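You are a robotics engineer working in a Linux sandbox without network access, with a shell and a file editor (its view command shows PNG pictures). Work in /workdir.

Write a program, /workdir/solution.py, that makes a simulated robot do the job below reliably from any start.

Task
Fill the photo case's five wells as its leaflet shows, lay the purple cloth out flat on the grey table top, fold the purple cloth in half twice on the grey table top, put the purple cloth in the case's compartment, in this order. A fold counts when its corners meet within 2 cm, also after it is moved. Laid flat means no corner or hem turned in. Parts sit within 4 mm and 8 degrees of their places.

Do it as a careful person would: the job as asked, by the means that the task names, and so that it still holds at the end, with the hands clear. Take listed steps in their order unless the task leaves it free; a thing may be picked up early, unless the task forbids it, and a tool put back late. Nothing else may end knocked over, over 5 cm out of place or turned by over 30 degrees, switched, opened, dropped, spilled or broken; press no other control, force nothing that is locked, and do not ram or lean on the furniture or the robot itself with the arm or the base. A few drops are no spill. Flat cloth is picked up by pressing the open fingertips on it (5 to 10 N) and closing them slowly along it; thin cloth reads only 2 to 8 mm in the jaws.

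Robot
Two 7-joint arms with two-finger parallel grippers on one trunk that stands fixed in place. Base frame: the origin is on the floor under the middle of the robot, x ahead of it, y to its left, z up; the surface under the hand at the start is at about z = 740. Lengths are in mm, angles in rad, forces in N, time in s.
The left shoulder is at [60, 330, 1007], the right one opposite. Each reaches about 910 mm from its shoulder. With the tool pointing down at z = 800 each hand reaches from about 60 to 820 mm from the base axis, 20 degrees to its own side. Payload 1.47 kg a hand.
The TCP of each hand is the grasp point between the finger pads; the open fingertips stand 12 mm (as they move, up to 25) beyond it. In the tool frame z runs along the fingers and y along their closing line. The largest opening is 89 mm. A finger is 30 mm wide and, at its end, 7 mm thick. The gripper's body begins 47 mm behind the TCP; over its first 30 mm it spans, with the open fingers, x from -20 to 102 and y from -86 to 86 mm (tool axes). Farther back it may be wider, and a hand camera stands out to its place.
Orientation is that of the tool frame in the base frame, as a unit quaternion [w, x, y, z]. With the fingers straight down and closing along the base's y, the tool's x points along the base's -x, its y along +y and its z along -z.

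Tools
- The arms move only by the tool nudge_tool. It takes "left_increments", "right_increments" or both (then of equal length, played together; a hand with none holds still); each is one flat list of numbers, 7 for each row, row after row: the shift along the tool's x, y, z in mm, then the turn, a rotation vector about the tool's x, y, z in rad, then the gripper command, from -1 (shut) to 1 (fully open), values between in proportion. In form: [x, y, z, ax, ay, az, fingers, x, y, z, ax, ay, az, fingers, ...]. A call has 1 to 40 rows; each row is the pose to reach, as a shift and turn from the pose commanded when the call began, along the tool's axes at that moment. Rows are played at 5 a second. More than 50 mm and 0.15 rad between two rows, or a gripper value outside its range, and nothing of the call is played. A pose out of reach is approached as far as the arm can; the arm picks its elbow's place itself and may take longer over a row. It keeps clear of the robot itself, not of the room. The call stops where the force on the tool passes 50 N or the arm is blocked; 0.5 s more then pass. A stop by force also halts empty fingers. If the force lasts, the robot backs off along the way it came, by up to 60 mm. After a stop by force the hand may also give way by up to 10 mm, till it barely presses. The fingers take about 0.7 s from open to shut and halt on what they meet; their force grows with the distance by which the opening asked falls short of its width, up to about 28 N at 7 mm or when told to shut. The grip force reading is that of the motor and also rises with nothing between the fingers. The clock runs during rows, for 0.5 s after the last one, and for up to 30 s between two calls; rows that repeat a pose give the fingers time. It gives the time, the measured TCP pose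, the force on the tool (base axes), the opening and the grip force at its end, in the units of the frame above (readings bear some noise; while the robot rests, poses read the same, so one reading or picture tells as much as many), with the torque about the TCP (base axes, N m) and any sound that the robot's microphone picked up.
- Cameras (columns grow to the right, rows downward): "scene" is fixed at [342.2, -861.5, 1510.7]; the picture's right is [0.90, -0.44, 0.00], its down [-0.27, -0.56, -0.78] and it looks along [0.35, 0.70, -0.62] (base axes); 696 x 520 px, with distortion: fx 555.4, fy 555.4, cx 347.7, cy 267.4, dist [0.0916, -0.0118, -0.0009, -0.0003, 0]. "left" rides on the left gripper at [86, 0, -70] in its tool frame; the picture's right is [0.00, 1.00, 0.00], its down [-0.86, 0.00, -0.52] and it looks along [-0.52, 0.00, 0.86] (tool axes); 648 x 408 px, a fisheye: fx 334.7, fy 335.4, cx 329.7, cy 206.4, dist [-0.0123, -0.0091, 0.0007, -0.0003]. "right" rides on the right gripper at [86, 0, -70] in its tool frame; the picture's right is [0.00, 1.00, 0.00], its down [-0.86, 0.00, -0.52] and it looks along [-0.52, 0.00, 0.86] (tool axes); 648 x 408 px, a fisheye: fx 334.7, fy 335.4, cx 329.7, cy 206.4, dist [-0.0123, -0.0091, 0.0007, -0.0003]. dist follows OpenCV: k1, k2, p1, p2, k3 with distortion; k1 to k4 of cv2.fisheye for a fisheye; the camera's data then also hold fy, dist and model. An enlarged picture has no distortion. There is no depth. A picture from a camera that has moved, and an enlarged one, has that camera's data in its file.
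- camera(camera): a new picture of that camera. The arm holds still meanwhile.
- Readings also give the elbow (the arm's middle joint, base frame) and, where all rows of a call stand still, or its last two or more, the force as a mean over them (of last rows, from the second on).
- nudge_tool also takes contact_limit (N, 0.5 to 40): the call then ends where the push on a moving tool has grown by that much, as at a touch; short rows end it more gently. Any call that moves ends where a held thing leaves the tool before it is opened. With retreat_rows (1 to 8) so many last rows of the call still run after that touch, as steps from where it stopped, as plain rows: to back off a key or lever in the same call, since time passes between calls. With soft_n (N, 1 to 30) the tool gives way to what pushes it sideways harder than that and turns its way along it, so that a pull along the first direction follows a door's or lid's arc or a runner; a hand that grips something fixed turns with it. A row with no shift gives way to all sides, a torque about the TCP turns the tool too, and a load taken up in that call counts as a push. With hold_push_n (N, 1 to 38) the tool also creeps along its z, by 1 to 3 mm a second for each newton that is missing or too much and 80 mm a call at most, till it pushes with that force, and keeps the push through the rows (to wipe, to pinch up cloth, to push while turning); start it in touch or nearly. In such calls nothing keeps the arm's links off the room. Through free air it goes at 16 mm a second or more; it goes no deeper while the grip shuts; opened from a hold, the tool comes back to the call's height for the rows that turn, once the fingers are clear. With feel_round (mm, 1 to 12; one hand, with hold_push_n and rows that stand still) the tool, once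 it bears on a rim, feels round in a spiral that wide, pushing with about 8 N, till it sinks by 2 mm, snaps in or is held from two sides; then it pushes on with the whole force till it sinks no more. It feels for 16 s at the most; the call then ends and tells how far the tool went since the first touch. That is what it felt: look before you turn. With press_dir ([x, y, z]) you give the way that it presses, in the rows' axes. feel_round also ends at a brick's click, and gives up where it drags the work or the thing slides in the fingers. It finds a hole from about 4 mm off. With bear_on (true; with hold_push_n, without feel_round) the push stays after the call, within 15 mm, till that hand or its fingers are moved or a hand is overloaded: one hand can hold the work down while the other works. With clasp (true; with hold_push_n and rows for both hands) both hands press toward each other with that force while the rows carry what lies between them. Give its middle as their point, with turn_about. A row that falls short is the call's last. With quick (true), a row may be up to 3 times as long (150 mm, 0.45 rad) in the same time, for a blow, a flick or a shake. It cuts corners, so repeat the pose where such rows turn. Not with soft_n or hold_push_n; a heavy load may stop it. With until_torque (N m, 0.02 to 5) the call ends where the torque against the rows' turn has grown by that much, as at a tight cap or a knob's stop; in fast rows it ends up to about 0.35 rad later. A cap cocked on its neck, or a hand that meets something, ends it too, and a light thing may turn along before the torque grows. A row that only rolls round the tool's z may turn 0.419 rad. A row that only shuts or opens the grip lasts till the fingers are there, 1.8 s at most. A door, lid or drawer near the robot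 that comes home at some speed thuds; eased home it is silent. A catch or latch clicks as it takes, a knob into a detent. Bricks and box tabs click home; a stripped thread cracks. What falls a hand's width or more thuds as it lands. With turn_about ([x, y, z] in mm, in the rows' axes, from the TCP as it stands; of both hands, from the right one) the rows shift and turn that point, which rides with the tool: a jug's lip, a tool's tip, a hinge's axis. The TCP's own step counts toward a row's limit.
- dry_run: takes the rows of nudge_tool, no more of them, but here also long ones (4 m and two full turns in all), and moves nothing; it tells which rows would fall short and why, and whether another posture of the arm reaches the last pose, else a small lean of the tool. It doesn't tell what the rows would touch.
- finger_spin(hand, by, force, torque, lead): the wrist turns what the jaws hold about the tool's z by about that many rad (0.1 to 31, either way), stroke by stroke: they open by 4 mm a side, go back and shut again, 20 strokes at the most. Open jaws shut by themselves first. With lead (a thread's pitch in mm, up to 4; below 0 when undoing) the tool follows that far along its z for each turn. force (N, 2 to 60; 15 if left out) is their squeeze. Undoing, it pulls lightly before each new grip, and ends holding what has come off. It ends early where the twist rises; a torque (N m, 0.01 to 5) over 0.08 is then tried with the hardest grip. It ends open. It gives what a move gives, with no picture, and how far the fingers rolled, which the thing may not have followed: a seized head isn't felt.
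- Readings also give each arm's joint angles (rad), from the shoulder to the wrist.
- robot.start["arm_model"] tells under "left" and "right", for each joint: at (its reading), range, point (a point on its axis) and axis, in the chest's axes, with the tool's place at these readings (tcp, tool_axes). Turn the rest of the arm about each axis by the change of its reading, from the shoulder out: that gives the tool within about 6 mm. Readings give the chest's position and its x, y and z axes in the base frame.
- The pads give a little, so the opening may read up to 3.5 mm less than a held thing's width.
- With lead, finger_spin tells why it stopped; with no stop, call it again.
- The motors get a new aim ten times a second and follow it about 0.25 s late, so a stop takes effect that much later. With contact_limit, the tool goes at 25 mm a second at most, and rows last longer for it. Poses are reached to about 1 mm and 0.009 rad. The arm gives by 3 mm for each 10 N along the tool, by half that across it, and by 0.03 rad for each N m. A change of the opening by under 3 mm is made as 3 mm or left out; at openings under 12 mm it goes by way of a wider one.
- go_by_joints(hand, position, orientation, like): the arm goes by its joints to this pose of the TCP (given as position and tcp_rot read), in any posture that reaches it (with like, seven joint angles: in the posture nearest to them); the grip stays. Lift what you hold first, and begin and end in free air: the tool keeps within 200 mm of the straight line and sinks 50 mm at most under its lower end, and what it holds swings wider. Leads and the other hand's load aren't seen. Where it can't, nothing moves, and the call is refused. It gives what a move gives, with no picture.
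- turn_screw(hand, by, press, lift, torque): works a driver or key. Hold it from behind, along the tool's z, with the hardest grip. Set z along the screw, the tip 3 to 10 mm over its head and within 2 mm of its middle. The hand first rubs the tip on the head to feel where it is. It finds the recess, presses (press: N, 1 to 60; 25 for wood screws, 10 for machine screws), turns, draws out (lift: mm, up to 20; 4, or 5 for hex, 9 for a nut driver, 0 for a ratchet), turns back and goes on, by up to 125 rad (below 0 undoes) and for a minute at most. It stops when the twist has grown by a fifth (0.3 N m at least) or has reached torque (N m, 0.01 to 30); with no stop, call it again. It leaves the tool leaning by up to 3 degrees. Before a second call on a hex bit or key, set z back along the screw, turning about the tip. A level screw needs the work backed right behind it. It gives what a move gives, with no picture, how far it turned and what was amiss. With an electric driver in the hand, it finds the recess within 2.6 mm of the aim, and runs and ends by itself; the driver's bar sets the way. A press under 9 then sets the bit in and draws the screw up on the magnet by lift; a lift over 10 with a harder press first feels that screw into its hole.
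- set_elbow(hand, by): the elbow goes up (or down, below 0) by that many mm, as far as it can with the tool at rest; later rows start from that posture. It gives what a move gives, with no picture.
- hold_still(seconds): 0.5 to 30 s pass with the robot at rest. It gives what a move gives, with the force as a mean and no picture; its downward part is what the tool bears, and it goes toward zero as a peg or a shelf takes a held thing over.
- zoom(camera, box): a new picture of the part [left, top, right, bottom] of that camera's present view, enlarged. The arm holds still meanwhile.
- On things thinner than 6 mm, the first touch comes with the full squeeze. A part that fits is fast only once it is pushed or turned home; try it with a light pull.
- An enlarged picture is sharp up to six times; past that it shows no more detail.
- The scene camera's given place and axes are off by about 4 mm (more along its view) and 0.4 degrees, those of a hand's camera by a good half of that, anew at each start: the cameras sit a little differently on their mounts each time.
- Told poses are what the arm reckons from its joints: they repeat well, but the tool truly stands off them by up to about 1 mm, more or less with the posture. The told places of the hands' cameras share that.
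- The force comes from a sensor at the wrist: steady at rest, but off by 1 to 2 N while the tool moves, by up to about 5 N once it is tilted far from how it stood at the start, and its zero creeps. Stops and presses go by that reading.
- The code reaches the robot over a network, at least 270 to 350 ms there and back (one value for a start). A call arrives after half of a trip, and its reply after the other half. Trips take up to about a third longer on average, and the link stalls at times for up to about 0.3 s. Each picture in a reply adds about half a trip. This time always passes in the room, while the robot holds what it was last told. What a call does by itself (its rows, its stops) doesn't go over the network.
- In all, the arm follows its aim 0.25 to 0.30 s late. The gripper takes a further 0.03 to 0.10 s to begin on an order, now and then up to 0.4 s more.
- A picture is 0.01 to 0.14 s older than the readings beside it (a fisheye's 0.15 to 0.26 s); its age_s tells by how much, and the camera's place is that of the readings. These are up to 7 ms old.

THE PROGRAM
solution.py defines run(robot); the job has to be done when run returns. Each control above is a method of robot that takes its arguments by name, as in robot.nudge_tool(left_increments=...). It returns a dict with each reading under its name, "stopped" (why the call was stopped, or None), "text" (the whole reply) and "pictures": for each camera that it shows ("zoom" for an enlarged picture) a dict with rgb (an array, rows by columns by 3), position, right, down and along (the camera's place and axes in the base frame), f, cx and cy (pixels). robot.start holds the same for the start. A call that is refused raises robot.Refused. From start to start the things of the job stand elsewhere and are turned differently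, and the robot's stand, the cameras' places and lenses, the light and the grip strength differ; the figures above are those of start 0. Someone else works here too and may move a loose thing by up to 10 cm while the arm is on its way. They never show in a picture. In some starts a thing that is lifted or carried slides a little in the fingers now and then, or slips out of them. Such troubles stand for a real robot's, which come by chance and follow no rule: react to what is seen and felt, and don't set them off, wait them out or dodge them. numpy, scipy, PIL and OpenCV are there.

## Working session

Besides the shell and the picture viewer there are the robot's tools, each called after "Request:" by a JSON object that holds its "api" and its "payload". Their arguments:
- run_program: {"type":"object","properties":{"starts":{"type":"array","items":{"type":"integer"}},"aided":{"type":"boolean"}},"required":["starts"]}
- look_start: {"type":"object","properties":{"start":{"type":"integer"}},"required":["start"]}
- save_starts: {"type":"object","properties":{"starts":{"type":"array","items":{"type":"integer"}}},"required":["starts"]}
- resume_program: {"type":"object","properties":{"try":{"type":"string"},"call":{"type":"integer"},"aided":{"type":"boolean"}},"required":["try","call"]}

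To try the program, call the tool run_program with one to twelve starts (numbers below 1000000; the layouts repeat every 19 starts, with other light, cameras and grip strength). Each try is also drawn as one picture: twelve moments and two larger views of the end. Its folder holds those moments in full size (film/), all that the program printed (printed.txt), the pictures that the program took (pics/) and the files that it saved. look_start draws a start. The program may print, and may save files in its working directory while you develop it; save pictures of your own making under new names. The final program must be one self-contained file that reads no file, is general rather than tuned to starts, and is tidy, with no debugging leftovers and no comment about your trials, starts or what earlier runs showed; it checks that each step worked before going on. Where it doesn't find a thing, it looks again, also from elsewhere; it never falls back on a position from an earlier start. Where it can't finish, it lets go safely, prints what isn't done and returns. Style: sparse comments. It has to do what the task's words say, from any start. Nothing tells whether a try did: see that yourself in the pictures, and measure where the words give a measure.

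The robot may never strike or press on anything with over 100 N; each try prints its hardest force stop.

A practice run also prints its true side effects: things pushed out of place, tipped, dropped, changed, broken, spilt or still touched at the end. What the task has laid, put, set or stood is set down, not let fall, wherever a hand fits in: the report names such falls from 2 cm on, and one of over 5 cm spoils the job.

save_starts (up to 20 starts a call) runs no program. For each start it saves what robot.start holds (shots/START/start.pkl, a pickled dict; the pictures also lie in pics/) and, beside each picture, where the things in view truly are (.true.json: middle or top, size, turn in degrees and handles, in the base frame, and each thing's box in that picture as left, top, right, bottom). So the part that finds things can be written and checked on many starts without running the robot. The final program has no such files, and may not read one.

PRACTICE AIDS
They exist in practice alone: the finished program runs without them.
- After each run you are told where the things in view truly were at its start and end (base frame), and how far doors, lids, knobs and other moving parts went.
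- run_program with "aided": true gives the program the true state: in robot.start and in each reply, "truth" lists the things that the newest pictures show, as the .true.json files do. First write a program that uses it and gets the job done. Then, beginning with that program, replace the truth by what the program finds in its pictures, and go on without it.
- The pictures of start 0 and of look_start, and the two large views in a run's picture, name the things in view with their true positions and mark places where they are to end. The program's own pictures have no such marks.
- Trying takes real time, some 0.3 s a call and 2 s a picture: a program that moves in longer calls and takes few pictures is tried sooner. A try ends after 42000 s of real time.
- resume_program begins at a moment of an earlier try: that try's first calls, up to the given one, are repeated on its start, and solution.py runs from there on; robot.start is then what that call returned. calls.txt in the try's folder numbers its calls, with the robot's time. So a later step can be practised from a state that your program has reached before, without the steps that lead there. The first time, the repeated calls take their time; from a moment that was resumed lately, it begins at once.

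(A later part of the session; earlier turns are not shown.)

Request:
{"api": "run_program", "payload": {"starts": [262,264,273,274,275,276,277,278,279,280,281,282]}}

```text
start 262: the program ran to its end; ended at 946 s after 367 calls; force stops 0; side effects: none; picture: runs/087_start262/film.png
truly, at the start (base frame, mm): orange photo case middle [464.0, -128.0, 753.0], turned 73.0 degrees; puck light middle [508.0, -393.0, 765.0], turned 83.0 degrees; macro lens middle [275.0, -355.0, 768.0], turned -94.0 degrees; ball head middle [339.0, -359.0, 777.0], turned -94.0 degrees; putty pot middle [435.0, -331.0, 767.0], turned 94.0 degrees; lens spray middle [400.0, -385.0, 780.0], turned -83.0 degrees; purple cloth middle [334.0, 171.0, 757.0], its own corners [[360.0, 288.0, 741.0], [392.0, 157.0, 740.0], [214.0, 107.0, 767.0], [235.0, 119.0, 741.0]], 27% lying open; grey table top top [599.0, -10.0, 740.0], turned 90.0 degrees; case's compartment top [411.0, -112.0, 745.0], turned 73.0 degrees; narrow plywood board middle [406.0, -364.0, 744.0], turned -94.0 degrees; cross coupler middle [545.0, -535.0, 753.0], turned -45.0 degrees; nylon spacer middle [640.0, -530.0, 758.0], turned -90.0 degrees; nylon spacer middle [640.0, -560.0, 758.0], turned -90.0 degrees; roller post middle [715.0, -508.0, 760.0], turned -90.0 degrees; photo kit leaflet middle [836.0, -81.0, 873.0], turned -76.0 degrees; pin rack middle [640.0, -575.0, 747.0], turned -90.0 degrees
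truly, at the end (base frame, mm): orange photo case middle [467.0, -125.0, 753.0], turned 72.0 degrees; puck light middle [549.0, -223.0, 768.0], turned 94.0 degrees; macro lens middle [595.0, -166.0, 771.0], turned -65.0 degrees; ball head middle [543.0, -140.0, 780.0], turned -124.0 degrees; putty pot middle [618.0, -100.0, 770.0], turned 137.0 degrees; lens spray middle [561.0, -81.0, 783.0], turned -52.0 degrees; purple cloth middle [418.0, -104.0, 747.0], its own corners [[518.0, -49.0, 746.0], [514.0, -54.0, 748.0], [520.0, -53.0, 746.0], [516.0, -49.0, 746.0]], 27% lying open; grey table top top [599.0, -10.0, 740.0], turned 90.0 degrees; case's compartment top [413.0, -108.0, 745.0], turned 72.0 degrees; narrow plywood board middle [406.0, -364.0, 744.0], turned -94.0 degrees; cross coupler middle [545.0, -535.0, 753.0], turned -45.0 degrees; teal gear motor middle [545.0, -636.0, 758.0], turned -90.0 degrees; nylon spacer middle [640.0, -530.0, 758.0], turned -90.0 degrees; nylon spacer middle [640.0, -560.0, 758.0], turned -90.0 degrees; brass thumb nut middle [640.0, -590.0, 754.0], turned -90.0 degrees; pin rack middle [640.0, -575.0, 747.0], turned -90.0 degrees
Done: the wells are filled and the cloth lies folded in the compartment.

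start 264: the program ran to its end; ended at 226 s after 121 calls; force stops 0; side effects: none; picture: runs/087_start264/film.png
truly, at the start (base frame, mm): orange photo case middle [557.0, -100.0, 753.0], turned -78.0 degrees; puck light middle [578.0, -294.0, 765.0], turned 83.0 degrees; macro lens middle [323.0, -325.0, 768.0], turned -90.0 degrees; ball head middle [387.0, -325.0, 777.0], turned -90.0 degrees; putty pot middle [442.0, -264.0, 756.0], turned -174.0 degrees; lens spray middle [472.0, -341.0, 780.0], turned -49.0 degrees; purple cloth middle [453.0, 97.0, 759.0], its own corners [[447.0, 213.0, 741.0], [514.0, 94.0, 742.0], [367.0, -1.0, 741.0], [404.0, 4.0, 796.0]], 22% lying open; grey table top top [648.0, 40.0, 740.0], turned 90.0 degrees; case's compartment top [612.0, -88.0, 745.0], turned -78.0 degrees; narrow plywood board middle [455.0, -325.0, 744.0], turned -90.0 degrees
truly, at the end (base frame, mm): orange photo case middle [557.0, -100.0, 753.0], turned -78.0 degrees; puck light middle [438.0, -57.0, 768.0], turned 122.0 degrees; macro lens middle [426.0, -128.0, 771.0], turned -90.0 degrees; ball head middle [486.0, -124.0, 780.0], turned -71.0 degrees; putty pot middle [650.0, -269.0, 758.0], turned 116.0 degrees; lens spray middle [472.0, -341.0, 780.0], turned -49.0 degrees; purple cloth middle [453.0, 97.0, 759.0], its own corners [[447.0, 213.0, 741.0], [514.0, 94.0, 742.0], [367.0, 0.0, 741.0], [403.0, 4.0, 796.0]], 22% lying open; grey table top top [648.0, 40.0, 740.0], turned 90.0 degrees; case's compartment top [612.0, -88.0, 745.0], turned -78.0 degrees; narrow plywood board middle [455.0, -325.0, 744.0], turned -90.0 degrees; cross coupler middle [595.0, -485.0, 753.0], turned -45.0 degrees; teal gear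 motor middle [595.0, -586.0, 758.0], turned -90.0 degrees; nylon spacer middle [690.0, -480.0, 758.0], turned -90.0 degrees; nylon spacer middle [690.0, -510.0, 758.0], turned -90.0 degrees; brass thumb nut middle [690.0, -540.0, 754.0], turned -90.0 degrees; pin rack middle [690.0, -525.0, 747.0], turned -90.0 degrees
Stopped: the putty pot was not found. Not done: fill the wells, lay the cloth flat, fold the cloth, fold the cloth again, put the cloth in the compartment.

start 273: the program ran to its end; ended at 918 s after 362 calls; force stops 0; side effects: none; picture: runs/087_start273/film.png
truly, at the start (base frame, mm): orange photo case middle [445.0, -109.0, 753.0], turned -45.0 degrees; puck light middle [519.0, -400.0, 765.0], turned 2.0 degrees; macro lens middle [275.0, -394.0, 768.0], turned 136.0 degrees; ball head middle [337.0, -375.0, 777.0], turned -90.0 degrees; putty pot middle [438.0, -408.0, 767.0], turned 1.0 degrees; lens spray middle [410.0, -364.0, 780.0], turned -70.0 degrees; purple cloth middle [377.0, 144.0, 759.0], its own corners [[387.0, 256.0, 741.0], [435.0, 139.0, 741.0], [269.0, 68.0, 741.0], [364.0, 52.0, 782.0]], 23% lying open; grey table top top [599.0, -10.0, 740.0], turned 90.0 degrees; case's compartment top [485.0, -70.0, 745.0], turned -45.0 degrees; narrow plywood board middle [405.0, -375.0, 744.0], turned -90.0 degrees; photo kit leaflet middle [845.0, -100.0, 873.0], turned -90.0 degrees
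truly, at the end (base frame, mm): orange photo case middle [448.0, -111.0, 753.0], turned -46.0 degrees; puck light middle [323.0, -137.0, 768.0], turned 46.0 degrees; macro lens middle [353.0, -203.0, 771.0], turned 179.0 degrees; ball head middle [399.0, -171.0, 780.0], turned -67.0 degrees; putty pot middle [401.0, -255.0, 770.0], turned 34.0 degrees; lens spray middle [443.0, -214.0, 783.0], turned -55.0 degrees; purple cloth middle [484.0, -71.0, 747.0], its own corners [[481.0, 44.0, 747.0], [479.0, 45.0, 747.0], [493.0, 39.0, 748.0], [488.0, 42.0, 746.0]], 27% lying open; grey table top top [599.0, -10.0, 740.0], turned 90.0 degrees; case's compartment top [488.0, -72.0, 745.0], turned -46.0 degrees; narrow plywood board middle [405.0, -375.0, 744.0], turned -90.0 degrees; cross coupler middle [545.0, -535.0, 753.0], turned -45.0 degrees; teal gear motor middle [545.0, -636.0, 758.0], turned -90.0 degrees; nylon spacer middle [640.0, -530.0, 758.0], turned -90.0 degrees; nylon spacer middle [640.0, -560.0, 758.0], turned -90.0 degrees; brass thumb nut middle [640.0, -590.0, 754.0], turned -90.0 degrees; pin rack middle [640.0, -575.0, 747.0], turned -90.0 degrees
Done: the wells are filled and the cloth lies folded in the compartment.

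start 274: the program ran to its end; ended at 2137 s after 808 calls; force stops 0; side effects: none; picture: runs/087_start274/film.png
truly, at the start (base frame, mm): orange photo case middle [563.0, -163.0, 753.0], turned 89.0 degrees; puck light middle [625.0, -403.0, 765.0], turned -148.0 degrees; macro lens middle [373.0, -375.0, 768.0], turned -90.0 degrees; ball head middle [455.0, -292.0, 766.0], turned -69.0 degrees; putty pot middle [549.0, -375.0, 767.0], turned -90.0 degrees; lens spray middle [597.0, -299.0, 762.0], turned -177.0 degrees; purple cloth middle [420.0, 127.0, 758.0], its own corners [[447.0, 248.0, 741.0], [481.0, 125.0, 741.0], [297.0, 87.0, 760.0], [389.0, 33.0, 790.0]], 24% lying open; grey table top top [699.0, -10.0, 740.0], turned 90.0 degrees; case's compartment top [507.0, -162.0, 745.0], turned 89.0 degrees; narrow plywood board middle [505.0, -375.0, 744.0], turned -90.0 degrees
truly, at the end (base frame, mm): orange photo case middle [563.0, -163.0, 753.0], turned 89.0 degrees; puck light middle [671.0, -233.0, 768.0], turned -133.0 degrees; macro lens middle [696.0, -164.0, 771.0], turned -108.0 degrees; ball head middle [640.0, -156.0, 780.0], turned -90.0 degrees; putty pot middle [699.0, -95.0, 770.0], turned -30.0 degrees; lens spray middle [641.0, -93.0, 783.0], turned -173.0 degrees; purple cloth middle [504.0, -149.0, 748.0], its own corners [[585.0, -71.0, 762.0], [582.0, -76.0, 758.0], [587.0, -70.0, 747.0], [581.0, -67.0, 746.0]], 26% lying open; grey table top top [699.0, -10.0, 740.0], turned 90.0 degrees; case's compartment top [507.0, -162.0, 745.0], turned 89.0 degrees; narrow plywood board middle [505.0, -375.0, 744.0], turned -90.0 degrees; cross coupler middle [645.0, -535.0, 753.0], turned -45.0 degrees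; teal gear motor middle [645.0, -636.0, 758.0], turned -90.0 degrees
Done: the wells are filled and the cloth lies folded in the compartment.

start 275: the program ran to its end; ended at 903 s after 361 calls; force stops 0; side effects: none; picture: runs/087_start275/film.png
truly, at the start (base frame, mm): orange photo case middle [425.0, -301.0, 753.0], turned -75.0 degrees; puck light middle [523.0, -525.0, 765.0], turned -90.0 degrees; macro lens middle [279.0, -502.0, 768.0], turned -112.0 degrees; ball head middle [337.0, -525.0, 777.0], turned -90.0 degrees; putty pot middle [449.0, -525.0, 767.0], turned -90.0 degrees; lens spray middle [352.0, -456.0, 751.0], turned 137.0 degrees; purple cloth middle [388.0, 1.0, 760.0], its own corners [[395.0, 116.0, 741.0], [452.0, -10.0, 741.0], [312.0, -42.0, 741.0], [317.0, -38.0, 741.0]], 23% lying open; grey table top top [599.0, -160.0, 740.0], turned 90.0 degrees; case's compartment top [479.0, -286.0, 745.0], turned -75.0 degrees; narrow plywood board middle [405.0, -525.0, 744.0], turned -90.0 degrees; cross coupler middle [545.0, -685.0, 753.0], turned -45.0 degrees; teal gear motor middle [545.0, -786.0, 758.0], turned -90.0 degrees
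truly, at the end (base frame, mm): orange photo case middle [425.0, -300.0, 753.0], turned -75.0 degrees; puck light middle [304.0, -262.0, 768.0], turned -60.0 degrees; macro lens middle [295.0, -333.0, 771.0], turned 23.0 degrees; ball head middle [354.0, -327.0, 780.0], turned -46.0 degrees; putty pot middle [314.0, -402.0, 770.0], turned -74.0 degrees; lens spray middle [369.0, -387.0, 783.0], turned -106.0 degrees; purple cloth middle [473.0, -283.0, 747.0], its own corners [[373.0, -223.0, 747.0], [379.0, -224.0, 746.0], [373.0, -226.0, 748.0], [378.0, -222.0, 747.0]], 27% lying open; grey table top top [599.0, -160.0, 740.0], turned 90.0 degrees; case's compartment top [479.0, -285.0, 745.0], turned -75.0 degrees; narrow plywood board middle [405.0, -525.0, 744.0], turned -90.0 degrees; cross coupler middle [545.0, -685.0, 753.0], turned -45.0 degrees
Done: the wells are filled and the cloth lies folded in the compartment.

start 276: the program ran to its end; ended at 1099 s after 432 calls; force stops 0; side effects: none; picture: runs/087_start276/film.png
truly, at the start (base frame, mm): orange photo case middle [591.0, -153.0, 753.0], turned 4.0 degrees; puck light middle [573.0, -442.0, 765.0], turned -121.0 degrees; macro lens middle [329.0, -397.0, 768.0], turned -96.0 degrees; ball head middle [392.0, -403.0, 777.0], turned -96.0 degrees; putty pot middle [504.0, -414.0, 767.0], turned -96.0 degrees; lens spray middle [447.0, -409.0, 780.0], turned -96.0 degrees; purple cloth middle [421.0, -7.0, 762.0], its own corners [[401.0, 100.0, 741.0], [488.0, 17.0, 741.0], [364.0, -54.0, 741.0], [450.0, -75.0, 767.0]], 20% lying open; grey table top top [649.0, -60.0, 740.0], turned 90.0 degrees; case's compartment top [588.0, -97.0, 745.0], turned 4.0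 degrees; narrow plywood board middle [460.0, -410.0, 744.0], turned -96.0 degrees; cross coupler middle [595.0, -585.0, 753.0], turned -45.0 degrees; nylon spacer middle [690.0, -580.0, 758.0], turned -90.0 degrees; nylon spacer middle [690.0, -610.0, 758.0], turned -90.0 degrees; roller post middle [765.0, -558.0, 760.0], turned -90.0 degrees; pin rack middle [690.0, -625.0, 747.0], turned -90.0 degrees; brass thumb nut middle [690.0, -640.0, 754.0], turned -90.0 degrees
truly, at the end (base frame, mm): orange photo case middle [591.0, -153.0, 753.0], turned 4.0 degrees; puck light middle [531.0, -266.0, 768.0], turned -91.0 degrees; macro lens middle [599.0, -287.0, 771.0], turned -94.0 degrees; ball head middle [605.0, -228.0, 780.0], turned -49.0 degrees; putty pot middle [670.0, -284.0, 770.0], turned -97.0 degrees; lens spray middle [666.0, -226.0, 783.0], turned -81.0 degrees; purple cloth middle [589.0, -101.0, 747.0], its own corners [[663.0, -15.0, 753.0], [665.0, -16.0, 752.0], [666.0, -19.0, 746.0], [661.0, -14.0, 753.0]], 26% lying open; grey table top top [649.0, -60.0, 740.0], turned 90.0 degrees; case's compartment top [588.0, -98.0, 745.0], turned 4.0 degrees; narrow plywood board middle [460.0, -410.0, 744.0], turned -96.0 degrees; cross coupler middle [595.0, -585.0, 753.0], turned -45.0 degrees; teal gear motor middle [595.0, -686.0, 758.0], turned -90.0 degrees; nylon spacer middle [690.0, -580.0, 758.0], turned -90.0 degrees
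Done: the wells are filled and the cloth lies folded in the compartment.

start 277: the program ran to its end; ended at 2977 s after 1044 calls; force stops 0; side effects: none; picture: runs/087_start277/film.png
truly, at the start (base frame, mm): orange photo case middle [492.0, -174.0, 753.0], turned -68.0 degrees; puck light middle [579.0, -443.0, 765.0], turned -8.0 degrees; macro lens middle [327.0, -437.0, 768.0], turned -85.0 degrees; ball head middle [391.0, -431.0, 777.0], turned -85.0 degrees; putty pot middle [503.0, -420.0, 767.0], turned -85.0 degrees; lens spray middle [449.0, -354.0, 751.0], turned -175.0 degrees; purple cloth middle [435.0, 158.0, 758.0], its own corners [[469.0, 264.0, 741.0], [489.0, 133.0, 741.0], [365.0, 131.0, 757.0], [344.0, 148.0, 741.0]], 25% lying open; grey table top top [649.0, -60.0, 740.0], turned 90.0 degrees; case's compartment top [544.0, -153.0, 745.0], turned -68.0 degrees; narrow plywood board middle [459.0, -425.0, 744.0], turned -85.0 degrees
truly, at the end (base frame, mm): orange photo case middle [492.0, -174.0, 753.0], turned -68.0 degrees; puck light middle [367.0, -153.0, 768.0], turned 50.0 degrees; macro lens middle [369.0, -224.0, 771.0], turned -92.0 degrees; ball head middle [426.0, -210.0, 780.0], turned -55.0 degrees; putty pot middle [393.0, -290.0, 770.0], turned -71.0 degrees; lens spray middle [449.0, -267.0, 783.0], turned -92.0 degrees; purple cloth middle [532.0, -150.0, 747.0], its own corners [[559.0, -36.0, 751.0], [555.0, -49.0, 753.0], [566.0, -42.0, 747.0], [561.0, -37.0, 748.0]], 27% lying open; grey table top top [649.0, -60.0, 740.0], turned 90.0 degrees; case's compartment top [544.0, -152.0, 745.0], turned -68.0 degrees; narrow plywood board middle [459.0, -425.0, 744.0], turned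 -85.0 degrees; cross coupler middle [595.0, -585.0, 753.0], turned -45.0 degrees; teal gear motor middle [595.0, -686.0, 758.0], turned -90.0 degrees; nylon spacer middle [690.0, -580.0, 758.0], turned -90.0 degrees
Done: the wells are filled and the cloth lies folded in the compartment.

start 278: the program ran to its end; ended at 858 s after 353 calls; force stops 0; side effects: none; picture: runs/087_start278/film.png
truly, at the start (base frame, mm): orange photo case middle [577.0, -225.0, 753.0], turned -87.0 degrees; puck light middle [574.0, -439.0, 765.0], turned -93.0 degrees; macro lens middle [325.0, -426.0, 768.0], turned -93.0 degrees; ball head middle [392.0, -359.0, 754.0], turned 61.0 degrees; putty pot middle [511.0, -459.0, 767.0], turned -149.0 degrees; lens spray middle [453.0, -441.0, 780.0], turned 13.0 degrees; purple cloth middle [387.0, 87.0, 759.0], its own corners [[386.0, 209.0, 741.0], [445.0, 94.0, 741.0], [340.0, 42.0, 763.0], [365.0, -2.0, 762.0]], 22% lying open; grey table top top [649.0, -60.0, 740.0], turned 90.0 degrees; case's compartment top [633.0, -222.0, 745.0], turned -87.0 degrees; narrow plywood board middle [456.0, -433.0, 744.0], turned -93.0 degrees; cross coupler middle [595.0, -585.0, 753.0], turned -45.0 degrees
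truly, at the end (base frame, mm): orange photo case middle [578.0, -226.0, 753.0], turned -88.0 degrees; puck light middle [468.0, -163.0, 768.0], turned -33.0 degrees; macro lens middle [444.0, -233.0, 771.0], turned -79.0 degrees; ball head middle [503.0, -237.0, 780.0], turned 12.0 degrees; putty pot middle [447.0, -302.0, 770.0], turned -134.0 degrees; lens spray middle [506.0, -300.0, 783.0], turned 28.0 degrees; purple cloth middle [634.0, -225.0, 747.0], its own corners [[553.0, -139.0, 746.0], [562.0, -139.0, 746.0], [555.0, -143.0, 750.0], [554.0, -138.0, 749.0]], 26% lying open; grey table top top [649.0, -60.0, 740.0], turned 90.0 degrees; case's compartment top [634.0, -224.0, 745.0], turned -88.0 degrees; narrow plywood board middle [454.0, -431.0, 744.0], turned -93.0 degrees; cross coupler middle [595.0, -585.0, 753.0], turned -45.0 degrees; teal gear motor middle [595.0, -686.0, 758.0], turned -90.0 degrees; nylon spacer middle [690.0, -580.0, 758.0], turned -90.0 degrees
Done: the wells are filled and the cloth lies folded in the compartment.

start 279: the program ran to its end; ended at 795 s after 329 calls; force stops 0; side effects: none; picture: runs/087_start279/film.png
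truly, at the start (base frame, mm): orange photo case middle [437.0, -180.0, 753.0], turned -95.0 degrees; puck light middle [522.0, -393.0, 765.0], turned -111.0 degrees; macro lens middle [273.0, -375.0, 768.0], turned -90.0 degrees; ball head middle [337.0, -375.0, 777.0], turned -90.0 degrees; putty pot middle [448.0, -403.0, 767.0], turned -139.0 degrees; lens spray middle [362.0, -307.0, 762.0], turned -140.0 degrees; purple cloth middle [389.0, 92.0, 757.0], its own corners [[389.0, 211.0, 741.0], [443.0, 95.0, 741.0], [311.0, -6.0, 789.0], [334.0, 15.0, 753.0]], 22% lying open; grey table top top [599.0, -10.0, 740.0], turned 90.0 degrees; case's compartment top [493.0, -184.0, 745.0], turned -95.0 degrees; narrow plywood board middle [405.0, -375.0, 744.0], turned -90.0 degrees; cross coupler middle [545.0, -535.0, 753.0], turned -45.0 degrees; nylon spacer middle [640.0, -530.0, 758.0], turned -90.0 degrees; photo kit leaflet middle [835.0, -172.0, 873.0], turned -77.0 degrees; nylon spacer middle [640.0, -560.0, 758.0], turned -90.0 degrees; roller post middle [715.0, -508.0, 760.0], turned -90.0 degrees; pin rack middle [640.0, -575.0, 747.0], turned -90.0 degrees
truly, at the end (base frame, mm): orange photo case middle [437.0, -180.0, 753.0], turned -95.0 degrees; puck light middle [335.0, -103.0, 768.0], turned -66.0 degrees; macro lens middle [304.0, -169.0, 771.0], turned -43.0 degrees; ball head middle [360.0, -182.0, 780.0], turned -64.0 degrees; putty pot middle [297.0, -239.0, 770.0], turned -109.0 degrees; lens spray middle [356.0, -245.0, 783.0], turned -168.0 degrees; purple cloth middle [493.0, -180.0, 747.0], its own corners [[580.0, -105.0, 748.0], [577.0, -104.0, 746.0], [579.0, -104.0, 746.0], [579.0, -103.0, 747.0]], 26% lying open; grey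 table top top [599.0, -10.0, 740.0], turned 90.0 degrees; case's compartment top [493.0, -184.0, 745.0], turned -95.0 degrees; narrow plywood board middle [405.0, -375.0, 744.0], turned -90.0 degrees; cross coupler middle [545.0, -535.0, 753.0], turned -45.0 degrees; teal gear motor middle [545.0, -636.0, 758.0], turned -90.0 degrees; nylon spacer middle [640.0, -530.0, 758.0], turned -90.0 degrees; nylon spacer middle [640.0, -560.0, 758.0], turned -90.0 degrees; brass thumb nut middle [640.0, -590.0, 754.0], turned -90.0 degrees; pin rack middle [640.0, -575.0, 747.0], turned -90.0 degrees
Done: the wells are filled and the cloth lies folded in the compartment.

start 280: the program ran to its end; ended at 769 s after 309 calls; force stops 0; side effects: none; picture: runs/087_start280/film.png
truly, at the start (base frame, mm): orange photo case middle [416.0, -238.0, 753.0], turned -91.0 degrees; puck light middle [525.0, -450.0, 765.0], turned -90.0 degrees; macro lens middle [273.0, -425.0, 768.0], turned -90.0 degrees; ball head middle [337.0, -425.0, 777.0], turned -90.0 degrees; putty pot middle [462.0, -397.0, 767.0], turned 8.0 degrees; lens spray middle [392.0, -425.0, 780.0], turned -90.0 degrees; purple cloth middle [358.0, 99.0, 761.0], its own corners [[374.0, 207.0, 741.0], [427.0, 87.0, 741.0], [259.0, -32.0, 764.0], [297.0, 83.0, 741.0]], 22% lying open; grey table top top [599.0, -60.0, 740.0], turned 90.0 degrees; case's compartment top [472.0, -239.0, 745.0], turned -91.0 degrees; narrow plywood board middle [405.0, -425.0, 744.0], turned -90.0 degrees
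truly, at the end (base frame, mm): orange photo case middle [416.0, -239.0, 753.0], turned -91.0 degrees; puck light middle [309.0, -168.0, 768.0], turned -45.0 degrees; macro lens middle [282.0, -238.0, 771.0], turned -48.0 degrees; ball head middle [341.0, -245.0, 780.0], turned -60.0 degrees; putty pot middle [280.0, -307.0, 770.0], turned 98.0 degrees; lens spray middle [339.0, -307.0, 783.0], turned -91.0 degrees; purple cloth middle [470.0, -235.0, 747.0], its own corners [[553.0, -153.0, 746.0], [551.0, -152.0, 747.0], [552.0, -153.0, 747.0], [549.0, -160.0, 749.0]], 26% lying open; grey table top top [599.0, -60.0, 740.0], turned 90.0 degrees; case's compartment top [472.0, -239.0, 745.0], turned -91.0 degrees; narrow plywood board middle [405.0, -425.0, 744.0], turned -90.0 degrees; cross coupler middle [545.0, -585.0, 753.0], turned -45.0 degrees; nylon spacer middle [640.0, -580.0, 758.0], turned -90.0 degrees; teal gear motor middle [545.0, -686.0, 758.0], turned -90.0 degrees; nylon spacer middle [640.0, -610.0, 758.0], turned -90.0 degrees; brass thumb nut middle [640.0, -640.0, 754.0], turned -90.0 degrees; pin rack middle [640.0, -625.0, 747.0], turned -90.0 degrees
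Done: the wells are filled and the cloth lies folded in the compartment.

start 281: the program ran to its end; ended at 2181 s after 756 calls; force stops 0; side effects: none; picture: runs/087_start281/film.png
truly, at the start (base frame, mm): orange photo case middle [464.0, -128.0, 753.0], turned 73.0 degrees; puck light middle [508.0, -393.0, 765.0], turned 83.0 degrees; macro lens middle [275.0, -355.0, 768.0], turned -94.0 degrees; ball head middle [339.0, -359.0, 777.0], turned -94.0 degrees; putty pot middle [435.0, -331.0, 767.0], turned 94.0 degrees; lens spray middle [400.0, -385.0, 780.0], turned -83.0 degrees; purple cloth middle [334.0, 171.0, 757.0], its own corners [[360.0, 288.0, 741.0], [392.0, 157.0, 740.0], [214.0, 107.0, 767.0], [235.0, 119.0, 741.0]], 27% lying open; grey table top top [599.0, -10.0, 740.0], turned 90.0 degrees; case's compartment top [411.0, -112.0, 745.0], turned 73.0 degrees; narrow plywood board middle [406.0, -364.0, 744.0], turned -94.0 degrees
truly, at the end (base frame, mm): orange photo case middle [464.0, -129.0, 753.0], turned 73.0 degrees; puck light middle [548.0, -226.0, 768.0], turned 97.0 degrees; macro lens middle [593.0, -168.0, 771.0], turned -63.0 degrees; ball head middle [541.0, -144.0, 780.0], turned -94.0 degrees; putty pot middle [614.0, -101.0, 770.0], turned 139.0 degrees; lens spray middle [559.0, -85.0, 783.0], turned -38.0 degrees; purple cloth middle [417.0, -112.0, 747.0], its own corners [[521.0, -63.0, 754.0], [517.0, -60.0, 754.0], [522.0, -58.0, 748.0], [516.0, -60.0, 746.0]], 26% lying open; grey table top top [599.0, -10.0, 740.0], turned 90.0 degrees; case's compartment top [411.0, -113.0, 745.0], turned 73.0 degrees; narrow plywood board middle [406.0, -364.0, 744.0], turned -94.0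 degrees; cross coupler middle [545.0, -535.0, 753.0], turned -45.0 degrees; teal gear motor middle [545.0, -636.0, 758.0], turned -90.0 degrees; nylon spacer middle [640.0, -530.0, 758.0], turned -90.0 degrees; nylon spacer middle [640.0, -560.0, 758.0], turned -90.0 degrees; brass thumb nut middle [640.0, -590.0, 754.0], turned -90.0 degrees; pin rack middle [640.0, -575.0, 747.0], turned -90.0 degrees
Done: the wells are filled and the cloth lies folded in the compartment.

start 282: the program ran to its end; ended at 915 s after 368 calls; force stops 0; side effects: none; picture: runs/087_start282/film.png
truly, at the start (base frame, mm): orange photo case middle [555.0, -127.0, 753.0], turned -6.0 degrees; puck light middle [572.0, -394.0, 765.0], turned -95.0 degrees; macro lens middle [323.0, -372.0, 768.0], turned -95.0 degrees; ball head middle [379.0, -342.0, 777.0], turned -60.0 degrees; putty pot middle [498.0, -388.0, 767.0], turned -95.0 degrees; lens spray middle [432.0, -392.0, 780.0], turned -73.0 degrees; purple cloth middle [402.0, 188.0, 758.0], its own corners [[429.0, 295.0, 741.0], [469.0, 169.0, 742.0], [283.0, 91.0, 741.0], [383.0, 119.0, 768.0]], 21% lying open; grey table top top [649.0, -10.0, 740.0], turned 90.0 degrees; case's compartment top [561.0, -72.0, 745.0], turned -6.0 degrees; narrow plywood board middle [455.0, -384.0, 744.0], turned -95.0 degrees; cross coupler middle [595.0, -535.0, 753.0], turned -45.0 degrees; photo kit leaflet middle [850.0, -112.0, 873.0], turned -101.0 degrees
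truly, at the end (base frame, mm): orange photo case middle [556.0, -127.0, 753.0], turned -6.0 degrees; puck light middle [477.0, -227.0, 768.0], turned -65.0 degrees; macro lens middle [541.0, -260.0, 771.0], turned -95.0 degrees; ball head middle [557.0, -204.0, 780.0], turned -60.0 degrees; putty pot middle [612.0, -269.0, 770.0], turned -51.0 degrees; lens spray middle [618.0, -211.0, 783.0], turned -58.0 degrees; purple cloth middle [564.0, -76.0, 747.0], its own corners [[652.0, -3.0, 751.0], [651.0, -6.0, 752.0], [655.0, -7.0, 746.0], [650.0, -3.0, 746.0]], 27% lying open; grey table top top [649.0, -10.0, 740.0], turned 90.0 degrees; case's compartment top [562.0, -71.0, 745.0], turned -6.0 degrees; narrow plywood board middle [455.0, -384.0, 744.0], turned -95.0 degrees; cross coupler middle [595.0, -535.0, 753.0], turned -45.0 degrees; teal gear motor middle [595.0, -636.0, 758.0], turned -90.0 degrees; nylon spacer middle [690.0, -530.0, 758.0], turned -90.0 degrees; nylon spacer middle [690.0, -560.0, 758.0], turned -90.0 degrees
Done: the wells are filled and the cloth lies folded in the compartment.
```

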